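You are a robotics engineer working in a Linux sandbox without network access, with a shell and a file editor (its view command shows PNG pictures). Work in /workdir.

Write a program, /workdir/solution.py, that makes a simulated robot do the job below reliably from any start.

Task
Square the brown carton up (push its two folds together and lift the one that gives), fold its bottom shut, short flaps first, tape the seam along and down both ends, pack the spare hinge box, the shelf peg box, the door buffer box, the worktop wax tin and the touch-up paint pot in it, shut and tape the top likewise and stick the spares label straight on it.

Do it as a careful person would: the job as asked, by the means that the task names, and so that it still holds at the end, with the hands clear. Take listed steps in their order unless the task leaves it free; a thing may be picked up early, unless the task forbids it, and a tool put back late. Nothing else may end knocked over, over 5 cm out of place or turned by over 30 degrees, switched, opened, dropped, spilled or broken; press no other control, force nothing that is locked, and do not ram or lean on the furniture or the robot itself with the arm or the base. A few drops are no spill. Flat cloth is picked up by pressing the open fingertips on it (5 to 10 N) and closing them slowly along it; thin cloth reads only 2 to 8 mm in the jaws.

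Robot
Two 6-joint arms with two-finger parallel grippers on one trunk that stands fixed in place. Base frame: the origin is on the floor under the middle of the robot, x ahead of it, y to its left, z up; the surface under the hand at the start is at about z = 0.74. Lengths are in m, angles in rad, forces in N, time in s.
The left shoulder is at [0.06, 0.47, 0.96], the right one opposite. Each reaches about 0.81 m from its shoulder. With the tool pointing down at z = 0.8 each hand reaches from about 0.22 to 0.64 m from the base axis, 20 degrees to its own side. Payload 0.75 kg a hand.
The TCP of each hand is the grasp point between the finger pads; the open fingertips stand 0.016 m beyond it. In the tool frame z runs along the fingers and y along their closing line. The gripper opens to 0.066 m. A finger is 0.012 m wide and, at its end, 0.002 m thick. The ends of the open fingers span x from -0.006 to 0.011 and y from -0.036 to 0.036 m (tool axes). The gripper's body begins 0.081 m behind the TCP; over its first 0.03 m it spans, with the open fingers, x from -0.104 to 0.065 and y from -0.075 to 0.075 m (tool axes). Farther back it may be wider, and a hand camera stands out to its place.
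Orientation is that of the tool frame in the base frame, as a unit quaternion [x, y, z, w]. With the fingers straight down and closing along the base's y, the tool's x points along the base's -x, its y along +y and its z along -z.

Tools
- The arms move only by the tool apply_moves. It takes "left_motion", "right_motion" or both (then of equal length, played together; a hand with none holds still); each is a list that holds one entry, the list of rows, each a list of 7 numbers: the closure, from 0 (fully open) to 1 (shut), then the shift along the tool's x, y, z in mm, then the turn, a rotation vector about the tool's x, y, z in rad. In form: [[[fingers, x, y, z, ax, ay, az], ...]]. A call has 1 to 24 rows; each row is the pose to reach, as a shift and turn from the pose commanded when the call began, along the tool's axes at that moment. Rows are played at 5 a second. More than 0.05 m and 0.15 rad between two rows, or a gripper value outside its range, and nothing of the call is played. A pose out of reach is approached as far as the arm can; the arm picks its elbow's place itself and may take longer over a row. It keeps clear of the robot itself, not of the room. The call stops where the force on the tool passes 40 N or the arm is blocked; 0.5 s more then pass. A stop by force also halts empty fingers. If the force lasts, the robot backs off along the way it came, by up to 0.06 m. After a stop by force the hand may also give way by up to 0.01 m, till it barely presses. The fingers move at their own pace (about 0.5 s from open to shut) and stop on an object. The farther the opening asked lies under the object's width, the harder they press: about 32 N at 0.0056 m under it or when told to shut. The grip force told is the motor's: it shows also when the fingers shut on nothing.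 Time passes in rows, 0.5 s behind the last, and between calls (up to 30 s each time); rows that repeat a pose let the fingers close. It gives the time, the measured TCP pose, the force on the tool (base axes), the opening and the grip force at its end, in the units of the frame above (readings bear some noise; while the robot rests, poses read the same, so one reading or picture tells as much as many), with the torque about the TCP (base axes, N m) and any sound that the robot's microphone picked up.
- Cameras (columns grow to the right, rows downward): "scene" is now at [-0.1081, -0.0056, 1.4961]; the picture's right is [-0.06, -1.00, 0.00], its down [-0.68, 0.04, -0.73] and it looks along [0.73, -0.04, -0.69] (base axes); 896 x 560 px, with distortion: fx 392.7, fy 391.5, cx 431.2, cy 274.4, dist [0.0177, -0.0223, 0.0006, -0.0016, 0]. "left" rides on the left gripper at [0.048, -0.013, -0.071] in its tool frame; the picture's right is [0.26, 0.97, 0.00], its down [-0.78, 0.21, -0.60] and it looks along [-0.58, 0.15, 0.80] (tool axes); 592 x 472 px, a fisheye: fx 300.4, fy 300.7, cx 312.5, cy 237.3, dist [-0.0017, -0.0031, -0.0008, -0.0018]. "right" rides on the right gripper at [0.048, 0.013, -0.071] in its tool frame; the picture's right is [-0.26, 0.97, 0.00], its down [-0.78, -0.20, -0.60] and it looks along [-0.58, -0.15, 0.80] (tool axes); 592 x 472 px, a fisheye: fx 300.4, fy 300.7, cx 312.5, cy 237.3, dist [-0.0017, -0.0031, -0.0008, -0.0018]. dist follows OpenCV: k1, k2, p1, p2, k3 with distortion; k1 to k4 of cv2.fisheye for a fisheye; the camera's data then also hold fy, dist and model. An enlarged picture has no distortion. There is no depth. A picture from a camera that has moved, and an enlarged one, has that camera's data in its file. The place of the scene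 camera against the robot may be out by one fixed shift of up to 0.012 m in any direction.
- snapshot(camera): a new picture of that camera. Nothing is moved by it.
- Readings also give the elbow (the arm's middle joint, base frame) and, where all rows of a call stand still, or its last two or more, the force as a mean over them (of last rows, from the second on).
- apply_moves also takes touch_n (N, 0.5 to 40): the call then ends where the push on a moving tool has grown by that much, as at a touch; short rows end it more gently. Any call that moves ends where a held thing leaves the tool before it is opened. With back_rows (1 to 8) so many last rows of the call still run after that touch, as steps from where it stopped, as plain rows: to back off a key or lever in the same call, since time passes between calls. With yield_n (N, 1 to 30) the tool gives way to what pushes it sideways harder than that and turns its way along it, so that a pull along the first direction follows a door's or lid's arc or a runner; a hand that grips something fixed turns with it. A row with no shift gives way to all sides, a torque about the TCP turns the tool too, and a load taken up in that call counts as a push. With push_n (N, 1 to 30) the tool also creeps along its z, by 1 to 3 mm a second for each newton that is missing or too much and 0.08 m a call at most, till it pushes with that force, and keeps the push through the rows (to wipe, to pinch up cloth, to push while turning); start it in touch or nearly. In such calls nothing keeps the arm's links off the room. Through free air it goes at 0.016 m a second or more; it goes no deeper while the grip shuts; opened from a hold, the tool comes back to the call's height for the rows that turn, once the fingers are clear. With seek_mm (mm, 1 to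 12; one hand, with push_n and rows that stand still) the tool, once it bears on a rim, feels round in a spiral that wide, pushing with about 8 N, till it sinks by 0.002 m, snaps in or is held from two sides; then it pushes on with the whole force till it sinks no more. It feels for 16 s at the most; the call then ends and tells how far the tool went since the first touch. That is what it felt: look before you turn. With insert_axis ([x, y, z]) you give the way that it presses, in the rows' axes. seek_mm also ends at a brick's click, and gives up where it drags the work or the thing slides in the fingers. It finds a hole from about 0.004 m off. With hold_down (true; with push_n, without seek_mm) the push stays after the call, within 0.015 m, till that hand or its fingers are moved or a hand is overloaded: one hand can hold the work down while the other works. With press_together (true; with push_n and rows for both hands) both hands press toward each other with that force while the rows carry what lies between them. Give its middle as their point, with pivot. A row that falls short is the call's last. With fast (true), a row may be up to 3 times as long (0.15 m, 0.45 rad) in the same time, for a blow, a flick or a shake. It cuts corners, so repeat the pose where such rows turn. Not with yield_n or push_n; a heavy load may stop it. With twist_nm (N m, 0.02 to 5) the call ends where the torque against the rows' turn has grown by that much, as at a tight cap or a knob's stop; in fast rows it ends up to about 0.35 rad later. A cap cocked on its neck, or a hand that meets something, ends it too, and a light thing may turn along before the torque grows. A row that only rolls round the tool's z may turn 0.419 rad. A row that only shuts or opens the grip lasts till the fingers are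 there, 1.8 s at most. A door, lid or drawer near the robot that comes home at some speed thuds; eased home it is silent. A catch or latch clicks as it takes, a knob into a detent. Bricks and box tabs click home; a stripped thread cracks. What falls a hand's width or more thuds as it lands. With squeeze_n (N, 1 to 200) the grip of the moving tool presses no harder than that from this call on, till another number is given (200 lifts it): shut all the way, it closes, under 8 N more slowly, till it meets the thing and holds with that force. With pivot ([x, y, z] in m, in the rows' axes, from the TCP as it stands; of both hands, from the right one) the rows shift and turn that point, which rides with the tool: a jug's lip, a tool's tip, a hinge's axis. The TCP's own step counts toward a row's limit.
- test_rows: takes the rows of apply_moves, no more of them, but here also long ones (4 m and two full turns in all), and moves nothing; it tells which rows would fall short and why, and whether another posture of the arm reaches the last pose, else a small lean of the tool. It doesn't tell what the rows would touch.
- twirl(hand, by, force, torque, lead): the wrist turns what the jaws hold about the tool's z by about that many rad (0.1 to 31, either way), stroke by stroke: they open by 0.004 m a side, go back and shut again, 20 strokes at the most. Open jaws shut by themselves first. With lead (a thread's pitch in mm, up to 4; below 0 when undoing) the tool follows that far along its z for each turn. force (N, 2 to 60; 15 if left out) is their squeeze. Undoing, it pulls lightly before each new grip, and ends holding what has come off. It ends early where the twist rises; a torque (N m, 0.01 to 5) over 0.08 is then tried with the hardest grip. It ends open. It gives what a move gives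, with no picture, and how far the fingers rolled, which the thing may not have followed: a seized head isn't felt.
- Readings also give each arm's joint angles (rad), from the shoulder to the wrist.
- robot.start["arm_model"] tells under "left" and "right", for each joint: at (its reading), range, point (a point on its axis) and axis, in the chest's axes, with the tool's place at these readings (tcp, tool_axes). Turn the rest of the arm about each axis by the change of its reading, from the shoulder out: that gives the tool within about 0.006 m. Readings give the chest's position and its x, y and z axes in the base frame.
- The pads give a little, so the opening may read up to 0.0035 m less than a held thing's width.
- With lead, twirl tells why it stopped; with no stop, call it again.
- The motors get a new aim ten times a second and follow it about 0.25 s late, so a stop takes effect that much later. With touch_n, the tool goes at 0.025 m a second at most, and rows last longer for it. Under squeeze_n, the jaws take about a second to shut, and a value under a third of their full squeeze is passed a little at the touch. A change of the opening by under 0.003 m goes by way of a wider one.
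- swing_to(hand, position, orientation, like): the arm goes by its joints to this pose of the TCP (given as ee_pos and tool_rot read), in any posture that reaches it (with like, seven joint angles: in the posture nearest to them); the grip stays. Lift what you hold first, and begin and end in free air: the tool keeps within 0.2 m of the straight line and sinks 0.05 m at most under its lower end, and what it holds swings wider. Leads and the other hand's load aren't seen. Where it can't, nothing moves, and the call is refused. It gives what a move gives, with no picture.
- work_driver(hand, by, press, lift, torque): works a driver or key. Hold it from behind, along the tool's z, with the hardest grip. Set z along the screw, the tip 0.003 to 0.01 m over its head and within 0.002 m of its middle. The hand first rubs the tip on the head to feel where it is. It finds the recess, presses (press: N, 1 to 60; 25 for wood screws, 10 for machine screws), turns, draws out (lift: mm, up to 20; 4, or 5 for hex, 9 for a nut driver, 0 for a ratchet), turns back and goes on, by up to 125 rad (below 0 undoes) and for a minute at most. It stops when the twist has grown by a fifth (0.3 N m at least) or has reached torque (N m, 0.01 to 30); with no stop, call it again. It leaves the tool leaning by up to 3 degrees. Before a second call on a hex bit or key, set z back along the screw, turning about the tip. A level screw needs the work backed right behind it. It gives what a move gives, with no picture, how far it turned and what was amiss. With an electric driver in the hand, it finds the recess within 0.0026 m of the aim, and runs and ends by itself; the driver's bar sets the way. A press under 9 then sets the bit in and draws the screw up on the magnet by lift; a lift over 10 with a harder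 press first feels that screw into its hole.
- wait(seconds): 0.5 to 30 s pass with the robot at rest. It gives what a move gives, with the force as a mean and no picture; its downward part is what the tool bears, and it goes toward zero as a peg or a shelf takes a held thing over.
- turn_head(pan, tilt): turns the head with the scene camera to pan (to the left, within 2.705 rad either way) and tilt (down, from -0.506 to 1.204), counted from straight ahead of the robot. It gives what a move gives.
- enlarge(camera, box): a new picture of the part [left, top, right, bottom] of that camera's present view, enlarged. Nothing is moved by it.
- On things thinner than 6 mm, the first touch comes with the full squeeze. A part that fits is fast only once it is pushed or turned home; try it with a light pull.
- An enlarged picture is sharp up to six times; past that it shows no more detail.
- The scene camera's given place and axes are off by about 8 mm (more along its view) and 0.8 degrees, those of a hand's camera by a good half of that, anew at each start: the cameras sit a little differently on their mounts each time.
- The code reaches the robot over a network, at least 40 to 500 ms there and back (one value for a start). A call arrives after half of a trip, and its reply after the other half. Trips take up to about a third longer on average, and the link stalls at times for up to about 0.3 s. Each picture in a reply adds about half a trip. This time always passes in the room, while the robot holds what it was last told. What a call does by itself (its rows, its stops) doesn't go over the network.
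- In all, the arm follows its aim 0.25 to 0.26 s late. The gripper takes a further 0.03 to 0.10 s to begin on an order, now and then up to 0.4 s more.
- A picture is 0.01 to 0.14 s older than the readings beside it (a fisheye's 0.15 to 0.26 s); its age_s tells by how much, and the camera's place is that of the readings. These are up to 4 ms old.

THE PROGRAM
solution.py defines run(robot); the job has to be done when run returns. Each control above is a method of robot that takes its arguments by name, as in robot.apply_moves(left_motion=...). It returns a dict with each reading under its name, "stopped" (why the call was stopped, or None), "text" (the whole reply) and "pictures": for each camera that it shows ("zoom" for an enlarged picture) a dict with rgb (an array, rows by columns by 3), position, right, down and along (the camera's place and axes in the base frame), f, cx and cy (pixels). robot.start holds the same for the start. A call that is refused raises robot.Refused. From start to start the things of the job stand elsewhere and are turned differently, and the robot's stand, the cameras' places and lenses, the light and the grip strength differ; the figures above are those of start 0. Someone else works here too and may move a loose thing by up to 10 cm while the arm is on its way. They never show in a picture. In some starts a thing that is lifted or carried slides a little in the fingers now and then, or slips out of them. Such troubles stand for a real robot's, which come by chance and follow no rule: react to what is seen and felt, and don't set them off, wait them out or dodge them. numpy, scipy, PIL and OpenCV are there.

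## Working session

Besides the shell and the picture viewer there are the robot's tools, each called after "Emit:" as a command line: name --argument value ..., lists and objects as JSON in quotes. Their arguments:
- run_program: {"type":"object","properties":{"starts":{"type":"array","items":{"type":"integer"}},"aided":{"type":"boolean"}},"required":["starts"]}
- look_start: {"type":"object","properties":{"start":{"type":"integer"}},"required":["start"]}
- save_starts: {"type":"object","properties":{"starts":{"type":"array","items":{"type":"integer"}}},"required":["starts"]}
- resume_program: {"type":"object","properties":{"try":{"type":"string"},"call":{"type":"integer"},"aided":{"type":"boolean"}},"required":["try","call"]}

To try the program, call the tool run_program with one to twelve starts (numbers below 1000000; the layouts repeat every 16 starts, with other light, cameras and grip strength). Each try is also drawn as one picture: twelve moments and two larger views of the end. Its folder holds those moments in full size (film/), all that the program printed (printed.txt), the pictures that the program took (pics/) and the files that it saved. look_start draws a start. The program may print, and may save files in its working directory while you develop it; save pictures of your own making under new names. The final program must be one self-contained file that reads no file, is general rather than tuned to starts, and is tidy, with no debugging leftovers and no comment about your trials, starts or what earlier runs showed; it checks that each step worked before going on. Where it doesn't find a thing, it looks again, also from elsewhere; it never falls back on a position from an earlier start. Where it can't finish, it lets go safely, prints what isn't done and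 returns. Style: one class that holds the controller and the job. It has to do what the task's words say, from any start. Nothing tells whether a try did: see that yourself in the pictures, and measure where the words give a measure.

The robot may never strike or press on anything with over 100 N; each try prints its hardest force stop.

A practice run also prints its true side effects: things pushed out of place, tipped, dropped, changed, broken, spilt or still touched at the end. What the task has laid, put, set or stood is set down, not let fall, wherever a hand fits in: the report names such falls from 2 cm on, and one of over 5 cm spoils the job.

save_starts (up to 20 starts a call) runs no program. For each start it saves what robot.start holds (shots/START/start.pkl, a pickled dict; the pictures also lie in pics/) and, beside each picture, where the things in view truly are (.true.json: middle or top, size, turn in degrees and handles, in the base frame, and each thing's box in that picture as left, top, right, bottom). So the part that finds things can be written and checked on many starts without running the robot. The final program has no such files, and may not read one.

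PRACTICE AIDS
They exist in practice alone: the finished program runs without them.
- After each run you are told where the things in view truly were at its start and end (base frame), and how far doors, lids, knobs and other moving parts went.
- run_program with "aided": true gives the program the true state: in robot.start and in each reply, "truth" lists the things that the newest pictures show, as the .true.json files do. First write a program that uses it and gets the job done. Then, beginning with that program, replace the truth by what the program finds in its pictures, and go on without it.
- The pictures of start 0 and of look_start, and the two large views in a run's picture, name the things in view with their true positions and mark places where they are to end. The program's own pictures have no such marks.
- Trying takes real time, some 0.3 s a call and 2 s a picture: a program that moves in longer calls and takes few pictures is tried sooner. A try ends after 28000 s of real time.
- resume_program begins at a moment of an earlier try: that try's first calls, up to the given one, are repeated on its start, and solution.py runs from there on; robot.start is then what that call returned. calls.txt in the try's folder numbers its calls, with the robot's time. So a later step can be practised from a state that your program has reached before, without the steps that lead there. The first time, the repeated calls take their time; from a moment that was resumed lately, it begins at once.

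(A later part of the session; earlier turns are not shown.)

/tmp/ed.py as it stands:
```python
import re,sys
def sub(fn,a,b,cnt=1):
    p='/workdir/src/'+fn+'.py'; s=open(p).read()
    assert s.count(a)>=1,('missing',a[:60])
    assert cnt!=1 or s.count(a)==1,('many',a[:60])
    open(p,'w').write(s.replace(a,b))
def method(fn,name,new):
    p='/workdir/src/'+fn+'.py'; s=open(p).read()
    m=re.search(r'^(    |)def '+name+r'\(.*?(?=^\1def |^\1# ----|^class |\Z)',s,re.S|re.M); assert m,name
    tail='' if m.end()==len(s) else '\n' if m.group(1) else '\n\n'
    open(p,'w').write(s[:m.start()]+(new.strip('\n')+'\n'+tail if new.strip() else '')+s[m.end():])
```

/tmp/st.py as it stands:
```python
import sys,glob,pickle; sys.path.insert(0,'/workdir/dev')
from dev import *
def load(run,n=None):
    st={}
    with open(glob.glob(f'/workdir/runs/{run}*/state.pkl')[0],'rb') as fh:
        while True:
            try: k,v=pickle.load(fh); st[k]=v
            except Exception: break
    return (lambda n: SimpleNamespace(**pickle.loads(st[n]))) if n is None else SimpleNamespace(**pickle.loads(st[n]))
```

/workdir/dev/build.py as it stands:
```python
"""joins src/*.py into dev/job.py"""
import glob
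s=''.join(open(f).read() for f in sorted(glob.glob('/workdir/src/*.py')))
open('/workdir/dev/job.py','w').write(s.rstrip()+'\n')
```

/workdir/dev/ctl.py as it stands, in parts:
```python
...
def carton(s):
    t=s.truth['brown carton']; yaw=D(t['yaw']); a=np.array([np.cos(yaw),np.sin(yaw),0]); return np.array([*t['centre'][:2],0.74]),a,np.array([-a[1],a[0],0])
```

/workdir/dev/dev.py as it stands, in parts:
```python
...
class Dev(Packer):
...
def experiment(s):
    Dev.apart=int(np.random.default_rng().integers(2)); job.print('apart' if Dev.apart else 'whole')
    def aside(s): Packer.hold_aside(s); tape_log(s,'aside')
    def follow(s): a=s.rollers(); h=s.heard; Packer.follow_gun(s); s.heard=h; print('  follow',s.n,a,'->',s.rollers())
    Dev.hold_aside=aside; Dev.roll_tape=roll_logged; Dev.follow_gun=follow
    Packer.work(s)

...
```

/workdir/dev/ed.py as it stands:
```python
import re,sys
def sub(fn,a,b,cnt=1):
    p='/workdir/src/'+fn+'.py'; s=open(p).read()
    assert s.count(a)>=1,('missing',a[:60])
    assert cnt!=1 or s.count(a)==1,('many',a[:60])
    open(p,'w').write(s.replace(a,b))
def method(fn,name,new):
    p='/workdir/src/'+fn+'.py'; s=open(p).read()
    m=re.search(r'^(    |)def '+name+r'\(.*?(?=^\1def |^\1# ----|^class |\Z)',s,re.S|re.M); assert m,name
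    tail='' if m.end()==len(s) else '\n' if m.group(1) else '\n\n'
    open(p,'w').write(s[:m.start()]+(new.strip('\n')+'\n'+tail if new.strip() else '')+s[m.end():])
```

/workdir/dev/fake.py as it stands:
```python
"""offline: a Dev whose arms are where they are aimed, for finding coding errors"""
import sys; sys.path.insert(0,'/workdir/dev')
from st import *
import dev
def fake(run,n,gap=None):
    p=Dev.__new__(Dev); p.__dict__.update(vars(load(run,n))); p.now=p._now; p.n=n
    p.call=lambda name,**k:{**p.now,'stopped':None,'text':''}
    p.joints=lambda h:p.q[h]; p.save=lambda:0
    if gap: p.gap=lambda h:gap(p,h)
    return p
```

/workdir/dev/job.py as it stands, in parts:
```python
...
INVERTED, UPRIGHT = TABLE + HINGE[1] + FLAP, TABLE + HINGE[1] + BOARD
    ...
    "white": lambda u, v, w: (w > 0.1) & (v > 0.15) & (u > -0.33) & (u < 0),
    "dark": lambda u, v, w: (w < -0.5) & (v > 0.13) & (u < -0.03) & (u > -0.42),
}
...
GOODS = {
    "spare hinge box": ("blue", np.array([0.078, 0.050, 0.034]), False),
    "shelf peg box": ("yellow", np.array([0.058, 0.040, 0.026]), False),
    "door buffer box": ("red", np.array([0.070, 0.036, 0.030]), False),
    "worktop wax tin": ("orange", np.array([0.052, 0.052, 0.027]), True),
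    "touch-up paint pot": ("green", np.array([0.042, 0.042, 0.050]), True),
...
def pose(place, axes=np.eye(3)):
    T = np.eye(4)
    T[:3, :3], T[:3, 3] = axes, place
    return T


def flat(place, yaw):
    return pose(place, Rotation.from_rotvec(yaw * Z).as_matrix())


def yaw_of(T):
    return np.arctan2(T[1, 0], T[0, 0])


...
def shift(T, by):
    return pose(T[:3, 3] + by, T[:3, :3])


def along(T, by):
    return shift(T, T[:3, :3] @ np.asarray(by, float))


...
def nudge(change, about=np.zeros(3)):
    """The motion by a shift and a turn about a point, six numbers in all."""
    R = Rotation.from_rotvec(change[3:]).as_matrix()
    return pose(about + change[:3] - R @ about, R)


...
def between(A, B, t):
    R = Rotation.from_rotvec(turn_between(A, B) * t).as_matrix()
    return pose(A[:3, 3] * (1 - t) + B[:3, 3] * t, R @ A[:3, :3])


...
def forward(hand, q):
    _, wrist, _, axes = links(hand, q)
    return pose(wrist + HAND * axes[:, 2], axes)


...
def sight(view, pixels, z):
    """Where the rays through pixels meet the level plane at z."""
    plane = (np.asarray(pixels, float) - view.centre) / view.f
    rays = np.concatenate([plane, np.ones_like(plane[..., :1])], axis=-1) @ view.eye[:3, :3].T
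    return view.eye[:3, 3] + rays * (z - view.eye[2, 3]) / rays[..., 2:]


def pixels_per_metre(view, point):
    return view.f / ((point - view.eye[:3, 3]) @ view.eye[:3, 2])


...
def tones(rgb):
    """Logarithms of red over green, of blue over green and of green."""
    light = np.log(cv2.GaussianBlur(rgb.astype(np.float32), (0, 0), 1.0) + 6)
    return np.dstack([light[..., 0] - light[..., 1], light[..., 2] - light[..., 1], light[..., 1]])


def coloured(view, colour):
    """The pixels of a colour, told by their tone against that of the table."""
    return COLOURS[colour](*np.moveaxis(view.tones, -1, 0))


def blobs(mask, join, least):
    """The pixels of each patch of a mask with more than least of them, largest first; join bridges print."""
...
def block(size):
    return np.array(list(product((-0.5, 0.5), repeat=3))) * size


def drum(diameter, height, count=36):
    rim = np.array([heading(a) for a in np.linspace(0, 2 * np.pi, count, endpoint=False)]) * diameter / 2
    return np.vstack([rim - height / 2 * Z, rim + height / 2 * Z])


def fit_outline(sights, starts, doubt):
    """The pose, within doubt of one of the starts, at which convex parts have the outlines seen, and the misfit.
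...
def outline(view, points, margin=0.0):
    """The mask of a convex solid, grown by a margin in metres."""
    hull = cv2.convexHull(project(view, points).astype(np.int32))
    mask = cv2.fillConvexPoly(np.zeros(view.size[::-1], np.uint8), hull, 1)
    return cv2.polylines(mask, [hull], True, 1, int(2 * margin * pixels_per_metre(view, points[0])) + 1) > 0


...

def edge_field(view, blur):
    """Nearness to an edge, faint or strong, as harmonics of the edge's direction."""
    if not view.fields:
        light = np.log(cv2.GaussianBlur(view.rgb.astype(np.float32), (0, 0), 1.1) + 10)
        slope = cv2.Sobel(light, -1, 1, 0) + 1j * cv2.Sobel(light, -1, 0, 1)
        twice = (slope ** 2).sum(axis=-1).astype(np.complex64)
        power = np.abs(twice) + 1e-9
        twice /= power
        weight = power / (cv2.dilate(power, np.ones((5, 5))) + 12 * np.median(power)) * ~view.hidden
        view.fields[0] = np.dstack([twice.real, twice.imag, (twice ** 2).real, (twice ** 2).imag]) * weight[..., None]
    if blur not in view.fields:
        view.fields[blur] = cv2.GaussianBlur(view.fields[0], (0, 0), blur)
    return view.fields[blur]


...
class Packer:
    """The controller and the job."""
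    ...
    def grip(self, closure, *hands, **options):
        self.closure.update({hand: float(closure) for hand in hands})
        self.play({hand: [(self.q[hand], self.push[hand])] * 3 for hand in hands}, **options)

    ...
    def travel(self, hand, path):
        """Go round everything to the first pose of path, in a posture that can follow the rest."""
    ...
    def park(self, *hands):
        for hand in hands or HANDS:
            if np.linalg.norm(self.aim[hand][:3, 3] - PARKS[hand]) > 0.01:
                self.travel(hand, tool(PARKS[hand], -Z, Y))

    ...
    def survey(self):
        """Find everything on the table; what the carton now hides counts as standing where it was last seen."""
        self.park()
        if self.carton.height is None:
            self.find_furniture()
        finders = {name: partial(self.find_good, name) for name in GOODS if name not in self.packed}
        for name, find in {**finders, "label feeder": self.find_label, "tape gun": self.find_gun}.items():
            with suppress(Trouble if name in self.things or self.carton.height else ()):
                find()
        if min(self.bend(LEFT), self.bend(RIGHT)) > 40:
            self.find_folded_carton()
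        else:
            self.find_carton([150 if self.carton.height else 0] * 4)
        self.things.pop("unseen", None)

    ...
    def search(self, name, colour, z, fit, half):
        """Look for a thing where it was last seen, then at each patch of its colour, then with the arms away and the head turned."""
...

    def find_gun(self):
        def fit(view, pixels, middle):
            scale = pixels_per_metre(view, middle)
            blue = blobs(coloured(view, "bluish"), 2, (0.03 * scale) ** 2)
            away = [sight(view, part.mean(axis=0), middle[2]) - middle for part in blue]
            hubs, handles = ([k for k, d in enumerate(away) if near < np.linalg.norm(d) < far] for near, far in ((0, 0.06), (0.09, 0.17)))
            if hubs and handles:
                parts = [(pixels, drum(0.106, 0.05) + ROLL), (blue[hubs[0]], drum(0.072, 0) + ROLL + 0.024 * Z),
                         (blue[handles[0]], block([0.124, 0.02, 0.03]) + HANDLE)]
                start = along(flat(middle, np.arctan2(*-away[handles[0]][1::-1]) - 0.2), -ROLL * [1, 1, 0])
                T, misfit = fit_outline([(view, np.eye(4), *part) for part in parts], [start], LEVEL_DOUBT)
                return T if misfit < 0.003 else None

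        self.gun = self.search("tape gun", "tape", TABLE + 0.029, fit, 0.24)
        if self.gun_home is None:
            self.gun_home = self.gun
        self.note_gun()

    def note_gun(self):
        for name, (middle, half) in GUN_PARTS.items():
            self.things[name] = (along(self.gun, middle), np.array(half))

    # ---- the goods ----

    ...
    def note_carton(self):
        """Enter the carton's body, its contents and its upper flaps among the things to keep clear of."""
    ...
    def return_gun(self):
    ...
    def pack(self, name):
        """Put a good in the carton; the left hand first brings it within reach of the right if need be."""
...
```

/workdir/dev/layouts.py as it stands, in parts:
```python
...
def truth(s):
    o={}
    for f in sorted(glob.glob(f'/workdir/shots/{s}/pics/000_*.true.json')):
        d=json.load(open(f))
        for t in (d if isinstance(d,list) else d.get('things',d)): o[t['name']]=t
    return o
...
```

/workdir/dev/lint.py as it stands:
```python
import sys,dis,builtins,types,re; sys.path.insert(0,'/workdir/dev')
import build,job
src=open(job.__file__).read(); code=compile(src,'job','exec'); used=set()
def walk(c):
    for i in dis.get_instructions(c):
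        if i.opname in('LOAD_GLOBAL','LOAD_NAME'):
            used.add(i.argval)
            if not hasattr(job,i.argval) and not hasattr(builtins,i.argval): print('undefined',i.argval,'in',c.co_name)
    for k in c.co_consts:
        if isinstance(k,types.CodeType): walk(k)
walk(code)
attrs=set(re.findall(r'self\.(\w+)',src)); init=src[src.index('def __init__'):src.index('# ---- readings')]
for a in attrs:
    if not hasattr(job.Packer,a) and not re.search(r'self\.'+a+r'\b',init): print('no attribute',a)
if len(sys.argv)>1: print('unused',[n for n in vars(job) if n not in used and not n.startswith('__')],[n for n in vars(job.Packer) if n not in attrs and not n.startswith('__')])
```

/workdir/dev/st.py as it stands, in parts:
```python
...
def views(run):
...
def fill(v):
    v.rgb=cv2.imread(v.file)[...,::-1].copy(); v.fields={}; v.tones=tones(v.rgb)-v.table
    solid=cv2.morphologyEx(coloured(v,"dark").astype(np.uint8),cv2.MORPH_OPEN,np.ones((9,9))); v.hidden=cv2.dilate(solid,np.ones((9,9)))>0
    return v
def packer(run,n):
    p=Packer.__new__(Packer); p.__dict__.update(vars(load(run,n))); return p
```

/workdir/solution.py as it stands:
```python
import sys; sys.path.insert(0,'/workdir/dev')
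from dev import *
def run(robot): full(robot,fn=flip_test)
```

Emit:
run_program --starts '[32,34,36]' --aided true

```text
start 32: the program ran to its end; ended at 281 s after 145 calls; force stops 0; side effects: none; picture: runs/141_start32/film.png
truly, at the start (base frame, m): brown carton middle [0.421, -0.212, 0.742], turned -76.0 degrees; spare hinge box middle [0.295, 0.156, 0.757], turned -90.0 degrees; brown carton inside top [0.378, -0.223, 0.828], turned -76.0 degrees; shelf peg box middle [0.295, 0.047, 0.753], turned -54.0 degrees; door buffer box middle [0.448, 0.244, 0.755], turned 159.0 degrees; worktop wax tin middle [0.436, -0.006, 0.753], turned -93.0 degrees; touch-up paint pot middle [0.519, -0.026, 0.765], turned 159.0 degrees; spares label middle [0.45, 0.124, 0.815], turned -86.0 degrees; brown carton front bottom flap middle [0.33, -0.234, 0.742], turned to 0.0 degrees (shut 90.0, open 0.0); brown carton left bottom flap middle [0.325, -0.199, 0.749], turned to 0.0 degrees (shut 90.0, open 0.0); brown carton left wall middle [0.413, -0.178, 0.749], turned to 2.0 degrees (shut 90.0, open 0.0); brown carton back bottom flap middle [0.371, -0.399, 0.752], turned to 0.0 degrees (shut 90.0, open 0.0); brown carton back wall middle [0.462, -0.377, 0.752], turned to 178.0 degrees (shut 90.0, open 0.0); label feeder middle [0.476, 0.126, 0.777], turned -86.0 degrees; brown carton front top flap middle [0.512, -0.189, 0.742], turned to 0.0 degrees (shut 90.0, open 0.0); brown carton left top flap middle [0.5, -0.156, 0.749], turned to 0.0 degrees (shut 90.0, open 0.0)
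truly, at the end (base frame, m): brown carton middle [0.421, -0.212, 0.742], turned -76.0 degrees; spare hinge box middle [0.295, 0.156, 0.757], turned -90.0 degrees; brown carton inside top [0.378, -0.223, 0.828], turned -76.0 degrees; shelf peg box middle [0.295, 0.047, 0.753], turned -54.0 degrees; door buffer box middle [0.448, 0.244, 0.755], turned 159.0 degrees; worktop wax tin middle [0.436, -0.006, 0.753], turned -93.0 degrees; touch-up paint pot middle [0.519, -0.026, 0.765], turned 159.0 degrees; spares label middle [0.45, 0.124, 0.815], turned -86.0 degrees; blue tape gun middle [0.484, -0.572, 0.769], turned 14.0 degrees; brown carton back bottom flap middle [0.371, -0.399, 0.752], turned to 0.0 degrees (shut 90.0, open 0.0)
truly, parts that move: brown carton front bottom flap turns from 90 (shut) to 0 (open) degrees: 0 at the start, 0 to 0 on the way, 0 at the end; brown carton left bottom flap turns from 90 (shut) to 0 (open) degrees: 0 at the start, 0 to 0 on the way, 0 at the end; brown carton left wall turns from 90 (shut) to 0 (open) degrees: 2 at the start, 2 to 2 on the way, 2 at the end; brown carton back bottom flap turns from 90 (shut) to 0 (open) degrees: 0 at the start, 0 to 0 on the way, 0 at the end; brown carton back wall turns from 90 (shut) to 0 (open) degrees: 178 at the start, 178 to 178 on the way, 178 at the end; brown carton front top flap turns from 90 (shut) to 0 (open) degrees: 0 at the start, 0 to 0 on the way, 0 at the end; brown carton left top flap turns from 90 (shut) to 0 (open) degrees: 0 at the start, 0 to 0 on the way, 0 at the end; brown carton back top flap turns from 90 (shut) to 0 (open) degrees: 0 at the start, 0 to 0 on the way, 0 at the end
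[101] lying [ 0.482 -0.564  0.769] 14.0 0 pitch 0 gap 0.066 tcp-h 0.362 
[101] roll 1 dips [75, 75]
[107] half [ 0.53  -0.549  0.864] 15.0 45 pitch 44 gap 0.022 tcp-h 0.025 
[109] up [ 0.605 -0.531  0.936] 15.0 71 pitch 69 gap 0.0221 tcp-h 0.029 
[112] over [ 0.578 -0.543  0.935] 15.0 100 pitch 76 gap 0.0221 tcp-h 0.031 
[123] lying [ 0.501 -0.568  0.767] 14.0 176 pitch -4 gap 0.0656 tcp-h 0.38 
[123] roll 1 dips [75, 75]
[129] half [ 0.547 -0.555  0.862] 14.0 136 pitch 44 gap 0.0219 tcp-h 0.022 
[131] up [ 0.632 -0.535  0.942] 15.0 114 pitch 63 gap 0.0218 tcp-h 0.025 
[134] over [ 0.568 -0.548  0.939] 7.0 85 pitch 79 gap 0.0218 tcp-h 0.026 
[144] end [ 0.484 -0.572  0.769] 14.0 0 pitch 0 gap 0.0658 tcp-h 0.362 
385s real

start 34: the program ran to its end; ended at 198 s after 105 calls; force stops 0; side effects: none; picture: runs/141_start34/film.png
truly, at the start (base frame, m): spare hinge box middle [0.365, 0.274, 0.757], turned -45.0 degrees; brown carton inside top [0.419, -0.13, 0.828], turned -110.0 degrees; shelf peg box middle [0.388, 0.171, 0.753], turned -84.0 degrees; door buffer box middle [0.464, 0.251, 0.755], turned 50.0 degrees; worktop wax tin middle [0.502, 0.109, 0.753], turned 61.0 degrees; touch-up paint pot middle [0.355, 0.075, 0.765], turned -42.0 degrees; spares label middle [0.65, 0.125, 0.815], turned -62.0 degrees; brown carton back wall middle [0.404, -0.305, 0.752], turned to 178.0 degrees (shut 90.0, open 0.0); brown carton left wall middle [0.473, -0.112, 0.749], turned to 2.0 degrees (shut 90.0, open 0.0); brown carton front bottom flap middle [0.373, -0.113, 0.742], turned to 0.0 degrees (shut 90.0, open 0.0); brown carton left bottom flap middle [0.388, -0.081, 0.749], turned to 0.0 degrees (shut 90.0, open 0.0); brown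 carton back bottom flap middle [0.316, -0.273, 0.752], turned to 0.0 degrees (shut 90.0, open 0.0); brown carton front top flap middle [0.55, -0.176, 0.742], turned to 0.0 degrees (shut 90.0, open 0.0); brown carton right bottom flap middle [0.308, -0.308, 0.745], turned to -0.0 degrees (shut 90.0, open 0.0); brown carton left top flap middle [0.558, -0.142, 0.749], turned to 0.0 degrees (shut 90.0, open 0.0); brown carton back top flap middle [0.493, -0.336, 0.752], turned to 0.0 degrees (shut 90.0, open 0.0)
truly, at the end (base frame, m): brown carton middle [0.461, -0.145, 0.742], turned -110.0 degrees; spare hinge box middle [0.365, 0.274, 0.757], turned -45.0 degrees; brown carton inside top [0.419, -0.13, 0.828], turned -110.0 degrees; shelf peg box middle [0.388, 0.171, 0.753], turned -84.0 degrees; door buffer box middle [0.464, 0.251, 0.755], turned 50.0 degrees; worktop wax tin middle [0.502, 0.109, 0.753], turned 61.0 degrees; touch-up paint pot middle [0.355, 0.075, 0.765], turned -42.0 degrees; spares label middle [0.65, 0.125, 0.815], turned -62.0 degrees
truly, parts that move: brown carton back wall turns from 90 (shut) to 0 (open) degrees: 178 at the start, 178 to 178 on the way, 178 at the end; brown carton left wall turns from 90 (shut) to 0 (open) degrees: 2 at the start, 2 to 2 on the way, 2 at the end; brown carton front bottom flap turns from 90 (shut) to 0 (open) degrees: 0 at the start, 0 to 0 on the way, 0 at the end; brown carton left bottom flap turns from 90 (shut) to 0 (open) degrees: 0 at the start, 0 to 0 on the way, 0 at the end; brown carton back bottom flap turns from 90 (shut) to 0 (open) degrees: 0 at the start, 0 to 0 on the way, 0 at the end; brown carton front top flap turns from 90 (shut) to 0 (open) degrees: 0 at the start,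 0 to 0 on the way, 0 at the end; brown carton right bottom flap turns from 90 (shut) to 0 (open) degrees: -0 at the start, -0 to -0 on the way, -0 at the end; brown carton left top flap turns from 90 (shut) to 0 (open) degrees: 0 at the start, 0 to 0 on the way, 0 at the end
[104] Traceback (most recent call last):
  File "/workdir/dev/dev.py", line 190, in full
    try: (fn or Packer.work)(s)
         ~~~~~~~~~~~~~~~~~~~^^^
  File "/workdir/dev/dev.py", line 219, in flip_test
    s.gun=gun_lying(s,'lying'); s.note_gun()
          ~~~~~~~~~^^^^^^^^^^^
  File "/workdir/dev/dev.py", line 213, in gun_lying
    s.look([0.5,-0.55,0.8],0.36); t=s.truth['blue tape gun']; c=np.array(t['centre']); h=np.array(t['handles'][0]); k=1 if t['tilt']<90 else -1
                                    ~~~~~~~^^^^^^^^^^^^^^^^^
KeyError: 'blue tape gun'

277s real

start 36: the program ran to its end; ended at 187 s after 106 calls; force stops 0; side effects: none; picture: runs/141_start36/film.png
truly, at the start (base frame, m): brown carton middle [0.375, -0.298, 0.742], turned -92.0 degrees; spare hinge box middle [0.332, 0.174, 0.757], turned 71.0 degrees; brown carton inside top [0.33, -0.296, 0.828], turned -92.0 degrees; shelf peg box middle [0.492, -0.021, 0.753], turned -32.0 degrees; door buffer box middle [0.456, -0.098, 0.755], turned 170.0 degrees; worktop wax tin middle [0.304, -0.095, 0.753], turned -63.0 degrees; touch-up paint pot middle [0.566, -0.201, 0.765], turned -99.0 degrees; spares label middle [0.45, 0.137, 0.815], turned -97.0 degrees; brown carton left bottom flap middle [0.286, -0.26, 0.749], turned to 0.0 degrees (shut 90.0, open 0.0); brown carton front bottom flap middle [0.281, -0.295, 0.742], turned to 0.0 degrees (shut 90.0, open 0.0); brown carton left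 wall middle [0.376, -0.263, 0.749], turned to 2.0 degrees (shut 90.0, open 0.0); brown carton back bottom flap middle [0.275, -0.464, 0.752], turned to 0.0 degrees (shut 90.0, open 0.0); brown carton back wall middle [0.369, -0.468, 0.752], turned to 178.0 degrees (shut 90.0, open 0.0); brown carton left top flap middle [0.466, -0.266, 0.749], turned to 0.0 degrees (shut 90.0, open 0.0); brown carton front top flap middle [0.469, -0.301, 0.742], turned to 0.0 degrees (shut 90.0, open 0.0); brown carton back top flap middle [0.463, -0.471, 0.752], turned to 0.0 degrees (shut 90.0, open 0.0)
truly, at the end (base frame, m): brown carton middle [0.375, -0.298, 0.742], turned -92.0 degrees; spare hinge box middle [0.332, 0.174, 0.757], turned 71.0 degrees; brown carton inside top [0.33, -0.296, 0.828], turned -92.0 degrees; shelf peg box middle [0.492, -0.021, 0.753], turned -32.0 degrees; door buffer box middle [0.456, -0.098, 0.755], turned 170.0 degrees; worktop wax tin middle [0.304, -0.095, 0.753], turned -63.0 degrees; touch-up paint pot middle [0.566, -0.201, 0.765], turned -99.0 degrees; spares label middle [0.45, 0.137, 0.815], turned -97.0 degrees; blue tape gun middle [0.444, -0.693, 0.769], turned 27.0 degrees; brown carton right wall middle [0.368, -0.503, 0.745], turned to 2.0 degrees (shut 90.0, open 0.0); brown carton right bottom flap middle [0.278, -0.5, 0.745], turned to -0.0 degrees (shut 90.0, open 0.0); brown carton back wall middle [0.369, -0.468, 0.752], turned to 178.0 degrees (shut 90.0, open 0.0); brown carton back bottom flap middle [0.275, -0.464, 0.752], turned to 0.0 degrees (shut 90.0, open 0.0); brown carton back top flap middle [0.463, -0.471, 0.752], turned to 0.0 degrees (shut 90.0, open 0.0)
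truly, parts that move: brown carton left bottom flap turns from 90 (shut) to 0 (open) degrees: 0 at the start, 0 to 0 on the way, 0 at the end; brown carton front bottom flap turns from 90 (shut) to 0 (open) degrees: 0 at the start, 0 to 0 on the way, 0 at the end; brown carton left wall turns from 90 (shut) to 0 (open) degrees: 2 at the start, 2 to 2 on the way, 2 at the end; brown carton back bottom flap turns from 90 (shut) to 0 (open) degrees: 0 at the start, 0 to 0 on the way, 0 at the end; brown carton back wall turns from 90 (shut) to 0 (open) degrees: 178 at the start, 178 to 178 on the way, 178 at the end; brown carton left top flap turns from 90 (shut) to 0 (open) degrees: 0 at the start, 0 to 0 on the way, 0 at the end; brown carton front top flap turns from 90 (shut) to 0 (open) degrees: 0 at the start, 0 to 0 on the way, 0 at the end; brown carton back top flap turns from 90 (shut) to 0 (open) degrees: 0 at the start, 0 to 0 on the way, 0 at the end
[103] lying [ 0.444 -0.693  0.769] 27.0 0 pitch 0 gap 0.0661 tcp-h 0.359 
[103] roll 1 dips [75, 75]
[105] Traceback (most recent call last):
  File "/workdir/dev/dev.py", line 190, in full
    try: (fn or Packer.work)(s)
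         ~~~~~~~~~~~~~~~~~~~^^^
  File "/workdir/dev/dev.py", line 225, in flip_test
    s.grasp_gun(up, down[:0:-1])
    ~~~~~~~~~~~^^^^^^^^^^^^^^^^^
  File "/workdir/dev/job.py", line 1791, in grasp_gun
    self.check_place("tape gun", "bluish", put(self.gun, drum(0.072, 0) + ROLL + 0.024 * Z), 0.14)
    ~~~~~~~~~~~~~~~~^^^^^^^^^^^^^^^^^^^^^^^^^^^^^^^^^^^^^^^^^^^^^^^^^^^^^^^^^^^^^^^^^^^^^^^^^^^^^^
  File "/workdir/dev/job.py", line 1077, in check_place
    raise Trouble(f"the {name} has moved")
job.Trouble: the tape gun has moved

281s real
```

```bash
cd /workdir; cat dev/mo.py | head -30; python3 dev/mo.py 2 700 141s32:122,143,123,109
```

```text
import cv2,glob,numpy as np,sys
# mo.py cols w  run:n run:n ... : montage of overlays (o<n>.jpg) or, with z<k>, of the k-th zoom picture
cols,w=int(sys.argv[1]),int(sys.argv[2]); h=w*5//8; out=[]
for a in sys.argv[3:]:
    r,ns=a.split(':'); d=glob.glob(f'/workdir/runs/{r.replace("s","_start")}')[0]
    for n in ns.split(','):
        if n[0]=='z': f=sorted(glob.glob(d+'/pics/*zoom.png'),key=lambda f:int(f.split('/')[-1].split('_')[0]))[int(n[1:])]
        elif n[0]=='p': f=glob.glob(d+f'/pics/{int(n[1:]):03d}_*.png')[0]
        elif n[0]=='f': f=sorted(glob.glob(d+'/film/*'))[int(n[1:])]
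        else: f=f'{d}/o{int(n):04d}.jpg'
        i=(255*(cv2.imread(f)/255.)**0.8).astype(np.uint8); k=min(w/i.shape[1],h/i.shape[0]); i=cv2.resize(i,None,fx=k,fy=k,interpolation=cv2.INTER_AREA)[:h,:w]
        b=np.zeros((h,w,3),np.uint8); b[:i.shape[0],:i.shape[1]]=i; cv2.putText(b,f'{r}:{n}',(4,16),0,0.5,(0,255,255),2); out.append(b)
out+=[0*out[0]]*(-len(out)%cols)
cv2.imwrite('/workdir/tmp/m.png',np.vstack([np.hstack(out[i:i+cols]) for i in range(0,len(out),cols)]))[ WARN:0@0.009] global loadsave.cpp:275 findDecoder imread_('/workdir/runs/141_start32/o0122.jpg'): can't open/read file: check file path/integrity
Traceback (most recent call last):
  File "/workdir/dev/mo.py", line 11, in <module>
    i=(255*(cv2.imread(f)/255.)**0.8).astype(np.uint8); k=min(w/i.shape[1],h/i.shape[0]); i=cv2.resize(i,None,fx=k,fy=k,interpolation=cv2.INTER_AREA)[:h,:w]
            ~~~~~~~~~~~~~^~~~~
TypeError: unsupported operand type(s) for /: 'NoneType' and 'float'
```

View /workdir/tmp/m.png

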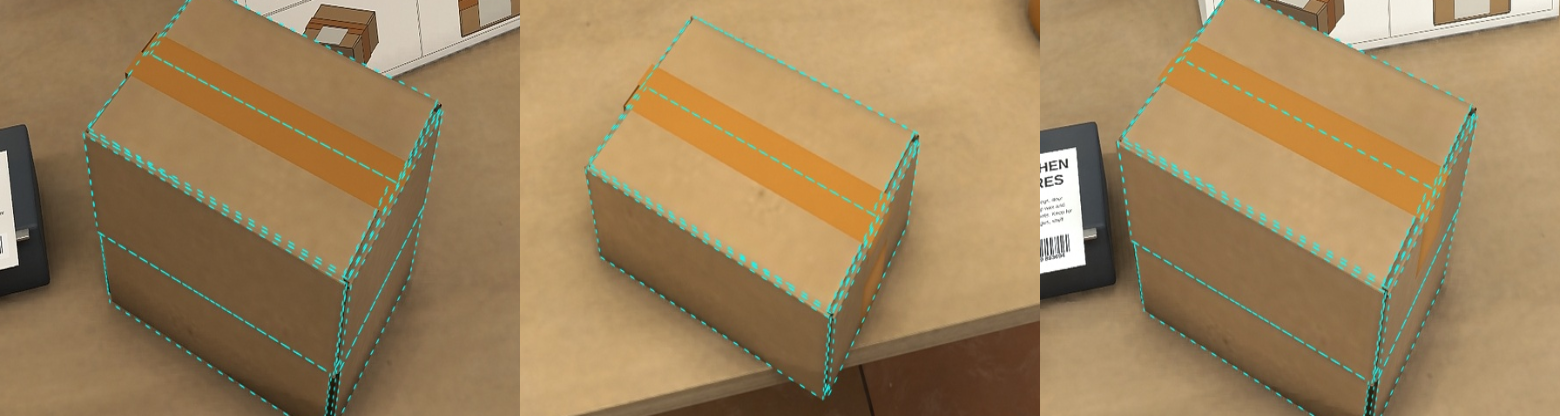

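```bash
cd /workdir; python3 dev/mo.py 2 640 141s32:z-8,z-3,z-7,z-5
```

```text
(no output)
```

View /workdir/tmp/m.png

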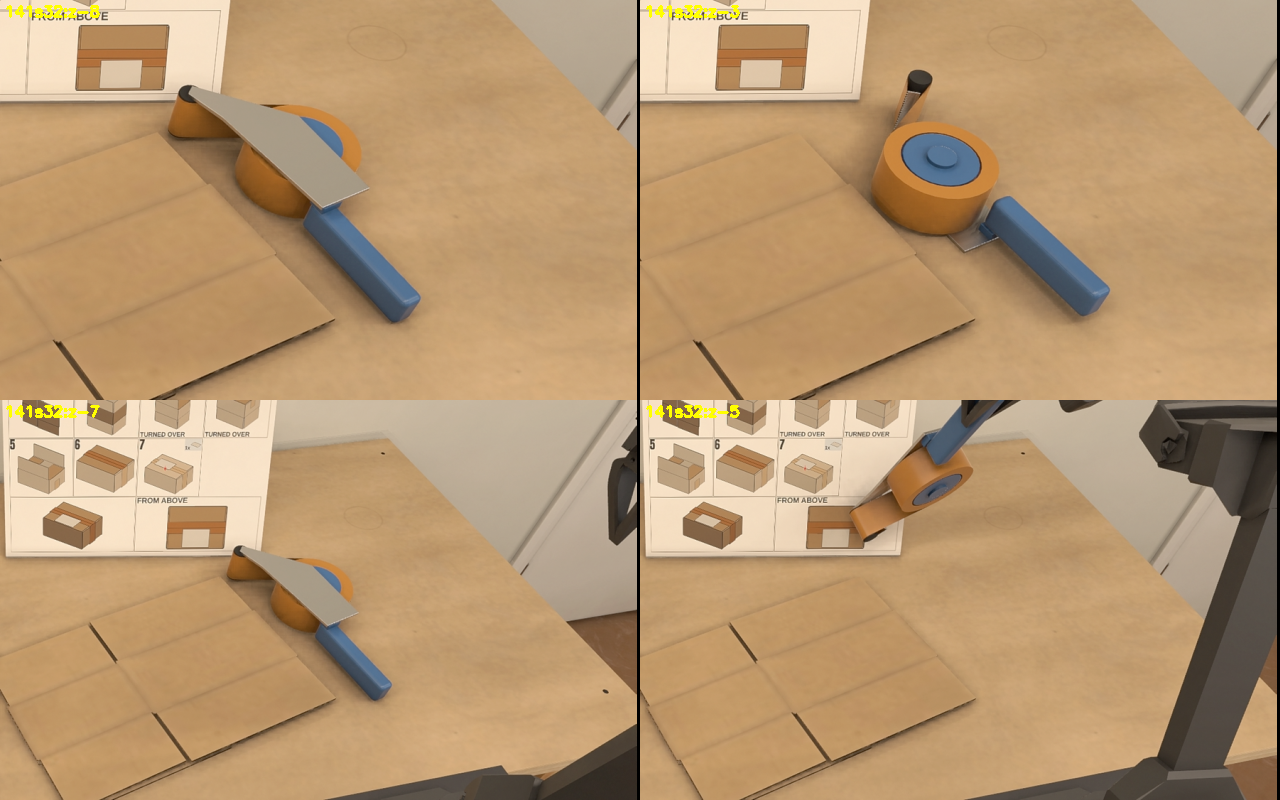

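```bash
cd /workdir; cat > /tmp/e3.py <<'EOF'
import sys; sys.path.insert(0,'/workdir/dev')
from ed import *
method('40_eyes','find_gun','''
    def find_gun(self):
        def fit(view, pixels, middle):
            blue = blobs(coloured(view, "bluish"), 2, (0.03 * pixels_per_metre(view, middle)) ** 2)
            away = [sight(view, part.mean(axis=0), middle[2]) - middle for part in blue]
            hubs, handles = ([k for k, d in enumerate(away) if near < np.linalg.norm(d) < far] for near, far in ((0, 0.06), (0.08, 0.19)))
            for k in handles:
                T = upturned_gun(view, blue[k])
                if T is not None:
                    return T
                if hubs:
                    parts = [(pixels, drum(0.106, 0.05) + ROLL), (blue[hubs[0]], drum(0.072, 0) + ROLL + 0.024 * Z),
                             (blue[k], block([0.124, 0.02, 0.03]) + HANDLE)]
                    start = along(flat(middle, np.arctan2(*-away[k][1::-1]) - 0.2), -ROLL * [1, 1, 0])
                    T, misfit = fit_outline([(view, np.eye(4), *part) for part in parts], [start], LEVEL_DOUBT)
                    if misfit < 0.003:
                        return T

        self.gun = self.search("tape gun", "tape", TABLE + 0.029, fit, 0.24)
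        if self.gun_home is None:
            self.gun_home = self.gun
        self.note_gun()
''')
sub('20_vision','''def edge_field(view, blur):''','''def upturned_gun(view, handle):
    """The pose of a tape gun that lies with its side plate up, from the pixels of its handle; None if no plate shows."""
    starts = [flat(sight(view, handle.mean(axis=0), TABLE + 0.02), k * np.pi / 3) for k in range(3)]
    H, misfit = fit_outline([(view, np.eye(4), handle, block([0.13, 0.02, 0.03]))], starts, LEVEL_DOUBT)
    for axis in (X, Y):
        G = along(H @ nudge(np.r_[0.005 * Z, np.pi * axis]), -HANDLE)
        plate = outline(view, put(G, GUN_PLATE))
        if misfit < 0.004 and (plate & coloured(view, "steel")).sum() > 0.55 * plate.sum():
            return G


def edge_field(view, blur):''')
sub('00_head','''    "dark": lambda''','''    "steel": lambda u, v, w: (w > -0.5) & (v > 0.12) & (u > -0.38) & (u < 0),
    "dark": lambda''')
EOF
python3 /tmp/e3.py; python3 dev/lint.py; cat > /tmp/g3.py <<'EOF'
import sys; sys.path.insert(0,'/workdir/dev')
from st import *
V=views('141_start32')
for n in (122,143):
    v=fill(V[n]); p=packer('141_start32',n); p.look=lambda *a:v; p.things['tape gun']=(pose([0.52,-0.56,0.77]),np.ones(3))
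    p.find_gun(); print(p.gun[:3,3],np.degrees(yaw_of(p.gun)),p.gun[2,2],put(p.gun,HANDLE),v.truth.get('blue tape gun'))
    pl=outline(v,put(p.gun,GUN_PLATE)); print(coloured(v,'steel')[pl].mean(),np.median(v.tones[pl],axis=0))
EOF
OMP_NUM_THREADS=1 python3 /tmp/g3.py
```

```text
[ 0.5062 -0.5798  0.765 ] 8.208171522294528 -1.0 [ 0.4166 -0.5756  0.765 ] {'name': 'blue tape gun', 'centre': [0.501, -0.568, 0.767], 'size': [0.307, 0.125, 0.058], 'yaw': 14.0, 'tilt': 176, 'foot_top_z': [0.727, 0.808], 'handles': [[0.406, -0.573, 0.761]]}
0.9215342542598696 [-0.1914  0.2692  0.0731]
[ 0.4881 -0.5733  0.769 ] 13.4317015022858 1.0 [ 0.4064 -0.6103  0.769 ] {'name': 'blue tape gun', 'centre': [0.484, -0.572, 0.769], 'size': [0.307, 0.125, 0.058], 'yaw': 14.0, 'tilt': 0, 'foot_top_z': [0.74, 0.798], 'handles': [[0.397, -0.611, 0.769]]}
0.04901538019261176 [ 0.0784  0.0231 -0.3894]
```

```bash
cd /workdir; for r in $(ls -d runs/1[23]*_start* runs/140_start*); do [ -f $r/log.txt ] && grep -h "because" $r/log.txt | sed -E "s/^\[[0-9]+\] (Drawing back|Once more|Stopped),? because //; s/:[0-9]+//g; s/\[[^]]*\]//g; s/[0-9.]+//g" | cut -c1-150 | sort -u | sed "s/^/$(basename $r | cut -c1-3) /"; done | awk '$1>=131' | cut -d' ' -f2- | sort | uniq -c | sort -rn | head -50; ls -d runs/13[1-9]_* runs/140_* | cut -c6-8 | uniq -c | tr '\n' ' '; nproc
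```

```text
     10 the tape does not run along the seam and down both ends shut_and_tape tape_seam
     10 the long flaps have not stayed down shut_and_tape shut_long_flaps
      8 a move fell short: out of reach shut_and_tape tape_seam roll_logged roll_tape
      6 something has slipped out of the jaws clear_away shift_good set_down travel pass_through
      5 something has slipped out of the jaws pack hand_over shift_good set_down travel
      4 the tape gun is not to be seen survey find_gun search
      4 the tape gun is not to be seen in the hand take_gun see_gun
      4 the right hand has no room for its work clear_away shift_good pick way_to choose
      4 a move fell short: stopped in row  (right hand): the force on the tool passed its limit at  N (the readin open_carton lay_ready together
      3 the touch-up paint pot has moved clear_away shift_good pick
      3 the tape does not lie along the whole seam shut_and_tape tape_seam
      3 the tape does not catch shut_and_tape tape_seam start_tape
      3 the right hand has no room for its work shut_and_tape shut_short_flaps crease choose choose
      3 something has slipped out of the jaws shut_and_tape tape_seam return_gun set_down travel
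      2 the touch-up paint pot has moved pack pick
      2 the left hand has no room for its work shut_and_tape shut_short_flaps hold_carton choose choose
      2 the fingers came down on the spare hinge box pack pick
      2 the carton has not opened far enough open_carton push_folds
      2 something has slipped out of the jaws take_gun see_gun travel pass_through
      2 something has slipped out of the jaws pack travel pass_through
      2 something has slipped out of the jaws clear_away shift_good set_down
      1 the worktop wax tin has moved pack pick
      1 the worktop wax tin has moved clear_away shift_good pick
      1 the touch-up paint pot is not to be seen ready get_ready clear_table clear_away right_good
      1 the touch-up paint pot is not to be seen get_ready survey find_good search
      1 the touch-up paint pot is not to be seen clear_away right_good find_good search
      1 the touch-up paint pot is not to be seen clear_away find_good search
      1 the touch-up paint pot is not in the jaws clear_away shift_good pick
      1 the tape does not catch shut_and_tape tape_seam
      1 the spare hinge box has moved pack hand_over shift_good pick
      1 the short flaps are in the way shut_and_tape shut_long_flaps
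      1 the shelf peg box has moved pack pick
      1 the right wrist keeps turning the other way shut_and_tape tape_seam return_gun set_down travel
      1 the right hand has no room for its work take_gun choose choose
      1 the right hand has no room for its work shut_and_tape tape_seam take_gun choose choose
      1 the right hand has no room for its work shut_and_tape slide pinch choose choose
      1 the right hand has no room for its work open_carton push_folds choose choose
      1 the left hand has no room for its work shut_and_tape slide pinch choose choose
      1 the left hand has no room for its work pack hand_over shift_good pick way_to
      1 the left hand has no room for its work label_carton lay_label take_label choose choose
      1 the left hand does not meet the carton where it should shut_and_tape shut_short_flaps hold_carton bear
      1 the fingers came down on the worktop wax tin pack pick
      1 the fingers came down on the touch-up paint pot pack pick
      1 the fingers came down on the shelf peg box pack hand_over shift_good pick
      1 the fingers came down on the shelf peg box clear_away shift_good pick
      1 the fingers came down on the door buffer box pack pick
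      1 the fingers came down on the door buffer box pack hand_over shift_good pick
      1 the door buffer box has moved pack pick
      1 the carton is not as it should be shut_and_tape shut_short_flaps find_carton see_carton see_carton
      1 the carton is not as it should be open_carton stand_up see_carton see_carton
      1 131       1 132       1 133       1 134       1 135      10 136      12 137      12 138      10 139      12 140 2
```

```bash
cd /workdir; grep -H "slipped.* pack:" runs/1[34]*/log.txt | grep -v hand_over | cut -c1-140; for r in $(grep -l "slipped.* pack:[0-9]* travel" runs/1[34]*/log.txt); do echo $r; grep -A12 "slipped.* pack:[0-9]* travel" $r | cut -c1-170 | head -14; done; grep -H "have not stayed down\|not to be seen in the hand" runs/1[34]*/log.txt | cut -c1-100
```

```text
runs/139_start24/log.txt:[550] Drawing back, because something has slipped out of the jaws. pack:1898 travel:834 pass_through:855
runs/139_start24/log.txt:[642] Drawing back, because something has slipped out of the jaws. pack:1891 pick:1143
runs/139_start31/log.txt:[885] Drawing back, because something has slipped out of the jaws. pack:1898 travel:834 pass_through:855
runs/139_start24/log.txt
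[550] Drawing back, because something has slipped out of the jaws. pack:1898 travel:834 pass_through:855
[555] trim r [ 6.  1. -6.] 1 [-0. -1.  1.] 1.69
[565] C 0.427 -0.190 9 91 f0.36 e2,-2,-0 wNone t90 |-0/- -46/- 1/- -48/-
== survey  [565] 1100s
door buffer  [ 3.2 -0.2] -1.2; touch-up pai [ 3.7 -0.5] 63.1; label feeder [ 3.4 -1.4] -0.2; shelf peg bo [ 3.1 -0.7] 0.8; worktop wax  [ 3.6 -0.2] -21.4; tape gun [ 2.7 
[574] C 0.430 -0.190 8 91 f0.35 e4,-1,-1 w89.1 t90 |-0/-0 -46/-45 1/0 -48/-
[576] C 0.427 -0.190 8 91 f0.35 e2,-2,-1 w89.1 t90 |-0/-0 -46/-45 1/0 -48/-48
[584] C 0.428 -0.190 9 91 f0.35 e1,-1,-0 wNone t90 |-0/- -46/- 1/- -48/-
== pack spare hinge box [584] 1136s
[ 3. -4. -0.] 0 0.0013
[586] trim l [4. 0. 6.] 1 [ 1. -0. -0.] 0.75
[609] C 0.429 -0.190 8 91 f0.35 e3,-1,-1 w89.1 t90 |-0/-0 -46/-45 1/0 -48/-
[612] C 0.428 -0.190 9 91 f0.36 e1,-1,-0 w89.1 t90 |-0/-0 -46/-45 1/0 -48/-48
runs/139_start31/log.txt
[885] Drawing back, because something has slipped out of the jaws. pack:1898 travel:834 pass_through:855
[890] trim r [ 2. -1. -4.] 1 [-0.  0. -0.] 1.69
[898] C 0.402 -0.189 8 92 f0.40 e1,-1,0 wNone t90 |1/- -45/- -0/- -48/-
== survey  [898] 1622s
label feeder [ 2.2 -1.9] -0.0; worktop wax  [ 3.5 -1.4] 11.5; touch-up pai [ 3.3 -1.4] 36.9; tape gun [-0.9  0.9] -0.8; spare hinge  [  5.4 -13.3] 0.2; shelf peg bo [  2.
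[907] C 0.402 -0.189 8 92 f0.41 e1,-1,0 w88.2 t90 |1/- -45/-45 -0/0 -48/-
[910] C 0.402 -0.189 8 92 f0.38 e1,-1,0 w88.2 t90 |1/-0 -45/-45 -0/0 -48/-46
[918] C 0.402 -0.189 8 92 f0.39 e1,-1,0 wNone t90 |1/- -45/- -0/- -48/-
== pack door buffer box [918] 1659s
[-1. -3. -0.] 0 -0.0037
[920] trim l [4. 2. 2.] 1 [-0. -1. -1.] 0.63
[927] trim l [-2. -2.  3.] 1 [2. 1. 0.] 1.04
[936] trim r [-1. -0.  4.] 1 [-0.  2.  0.] 1.04
runs/136_start10/log.txt:[441] Drawing back, because the long flaps have not stayed down. shut_and_t
runs/136_start10/log.txt:[469] Drawing back, because the long flaps have not stayed down. shut_and_t
runs/136_start10/log.txt:[497] Drawing back, because the long flaps have not stayed down. shut_and_t
runs/136_start10/log.txt:[504] Stopped because the long flaps have not stayed down. shut_and_tape:19
runs/136_start14/log.txt:[403] Drawing back, because the long flaps have not stayed down. shut_and_t
runs/136_start15/log.txt:[486] Drawing back, because the long flaps have not stayed down. shut_and_t
runs/136_start15/log.txt:[514] Drawing back, because the long flaps have not stayed down. shut_and_t
runs/136_start15/log.txt:[557] Drawing back, because the long flaps have not stayed down. shut_and_t
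runs/136_start15/log.txt:[588] Drawing back, because the long flaps have not stayed down. shut_and_t
runs/136_start15/log.txt:[596] Stopped because the long flaps have not stayed down. shut_and_tape:19
runs/136_start9/log.txt:[406] Drawing back, because the long flaps have not stayed down. shut_and_ta
runs/136_start9/log.txt:[435] Drawing back, because the long flaps have not stayed down. shut_and_ta
runs/136_start9/log.txt:[480] Drawing back, because the long flaps have not stayed down. shut_and_ta
runs/136_start9/log.txt:[510] Drawing back, because the long flaps have not stayed down. shut_and_ta
runs/136_start9/log.txt:[517] Stopped because the long flaps have not stayed down. shut_and_tape:195
runs/139_start17/log.txt:[900] Drawing back, because the long flaps have not stayed down. shut_and_t
runs/139_start17/log.txt:[926] Drawing back, because the long flaps have not stayed down. shut_and_t
runs/139_start17/log.txt:[950] Drawing back, because the long flaps have not stayed down. shut_and_t
runs/139_start17/log.txt:[957] Stopped because the long flaps have not stayed down. shut_and_tape:20
runs/139_start18/log.txt:[840] Drawing back, because the long flaps have not stayed down. shut_and_t
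runs/139_start18/log.txt:[867] Drawing back, because the long flaps have not stayed down. shut_and_t
runs/139_start18/log.txt:[893] Drawing back, because the long flaps have not stayed down. shut_and_t
runs/139_start18/log.txt:[901] Stopped because the long flaps have not stayed down. shut_and_tape:20
runs/139_start19/log.txt:[868] Drawing back, because the long flaps have not stayed down. shut_and_t
runs/139_start19/log.txt:[893] Drawing back, because the long flaps have not stayed down. shut_and_t
runs/139_start19/log.txt:[918] Drawing back, because the long flaps have not stayed down. shut_and_t
runs/139_start19/log.txt:[925] Stopped because the long flaps have not stayed down. shut_and_tape:20
runs/139_start24/log.txt:[861] Once more, because the tape gun is not to be seen in the hand. take_g
runs/139_start27/log.txt:[1263] Drawing back, because the long flaps have not stayed down. shut_and_
runs/139_start27/log.txt:[1289] Drawing back, because the long flaps have not stayed down. shut_and_
runs/139_start27/log.txt:[1334] Drawing back, because the long flaps have not stayed down. shut_and_
runs/139_start27/log.txt:[1341] Stopped because the long flaps have not stayed down. shut_and_tape:2
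runs/139_start30/log.txt:[971] Drawing back, because the long flaps have not stayed down. shut_and_t
runs/139_start30/log.txt:[995] Drawing back, because the long flaps have not stayed down. shut_and_t
runs/139_start30/log.txt:[1019] Drawing back, because the long flaps have not stayed down. shut_and_
runs/139_start30/log.txt:[1026] Stopped because the long flaps have not stayed down. shut_and_tape:2
runs/139_start31/log.txt:[1111] Once more, because the tape gun is not to be seen in the hand. take_
runs/139_start31/log.txt:[1311] Drawing back, because the long flaps have not stayed down. shut_and_
runs/139_start31/log.txt:[1335] Drawing back, because the long flaps have not stayed down. shut_and_
runs/139_start31/log.txt:[1342] Stopped because the long flaps have not stayed down. shut_and_tape:2
runs/140_start34/log.txt:[415] Once more, because the tape gun is not to be seen in the hand. take_g
runs/140_start44/log.txt:[545] Once more, because the tape gun is not to be seen in the hand. take_g
```

```bash
cd /workdir; python3 - <<'EOF'
s=open('dev/dev.py').read()
s=s.replace('''    Dev.apart=int(np.random.default_rng().integers(2)); job.print('apart' if Dev.apart else 'whole')
''','''    Dev.apart=0; drop=np.random.default_rng().uniform()<0.3
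    def back(s):
        if drop and s.carton.height==INVERTED and not s.st.get('dropped'):
            s.st['dropped']=1; job.print('test drop'); T=s.held['right'].way_back[0]
            with suppress(Trouble): s.travel('right',shift(between(s.aim['right'],T,0.55),0.03*Z))
            with suppress(Trouble): s.grip(0,'right'); s.grip(1,'right')
        Packer.return_gun(s)
    Dev.return_gun=back
''').replace("take_gun see_gun","take_gun fetch_gun see_gun")
open('dev/dev.py','w').write(s)
EOF
cat > /tmp/b3.py <<'EOF'
import sys; sys.path.insert(0,'/workdir/dev')
from fake import *
import time,re
for run in (33,37):
    L=open(f'/workdir/runs/140_start{run}/log.txt').read()
    n=int(re.findall(r'== spread_long_flaps  \[(\d+)\]',L)[0])
    p=fake(f'140_start{run}',n,lambda p,h:p.goods[cur].size[1]-0.0015); p.doubted=np.zeros(3); p.gun_home=p.gun
    p.things["neck"]=(pose([-0.1, 0, 1.2]), np.array([0.08, 0.08, 0.4]))
    p.check_place=lambda *a:0; p.find_good=lambda name:p.goods[name]; p.see_carton=lambda *a,**k:0
    def cb(name): p.park(); p.packed.append(name); p.note_carton()
    p.check_berth=cb
    def route(hand,goal):
        r=Packer.route(p,hand,goal)
        if hand in p.held: print(hand[0],[round(forward(hand,q)[2,3],2) for q in r],end=' ')
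        return r
    p.route=route
    for cur in GOODS: t=time.time(); p.pack(cur); print(cur,round(time.time()-t,1))
EOF
OMP_NUM_THREADS=1 python3 /tmp/b3.py 2>&1 | sed 's/np.float64//g; s/[()]//g'; printf "import sys; sys.path.insert(0,'/workdir/dev')\nfrom dev import *\ndef run(robot): full(robot,fn=experiment)\n" > solution.py; df -h /workdir | tail -1
```

```text
Traceback most recent call last:
  File "/tmp/b3.py", line 7, in <module>
    p=fakef'140_start{run}',n,lambda p,h:p.goods[cur].size[1]-0.0015; p.doubted=np.zeros3; p.gun_home=p.gun
  File "/workdir/dev/fake.py", line 6, in fake
    p=Dev.__new__Dev; p.__dict__.updatevarsloadrun,n; p.now=p._now; p.n=n
                                               ~~~~^^^^^^^
  File "/workdir/dev/st.py", line 5, in load
    with openglob.globf'/workdir/runs/{run}*/state.pkl'[0],'rb' as fh:
              ~~~~~~~~~~~~~~~~~~~~~~~~~~~~~~~~~~~~~~~~~~~~^^^
IndexError: list index out of range
/dev/vda        252G  4.2G   77G   6% /
```

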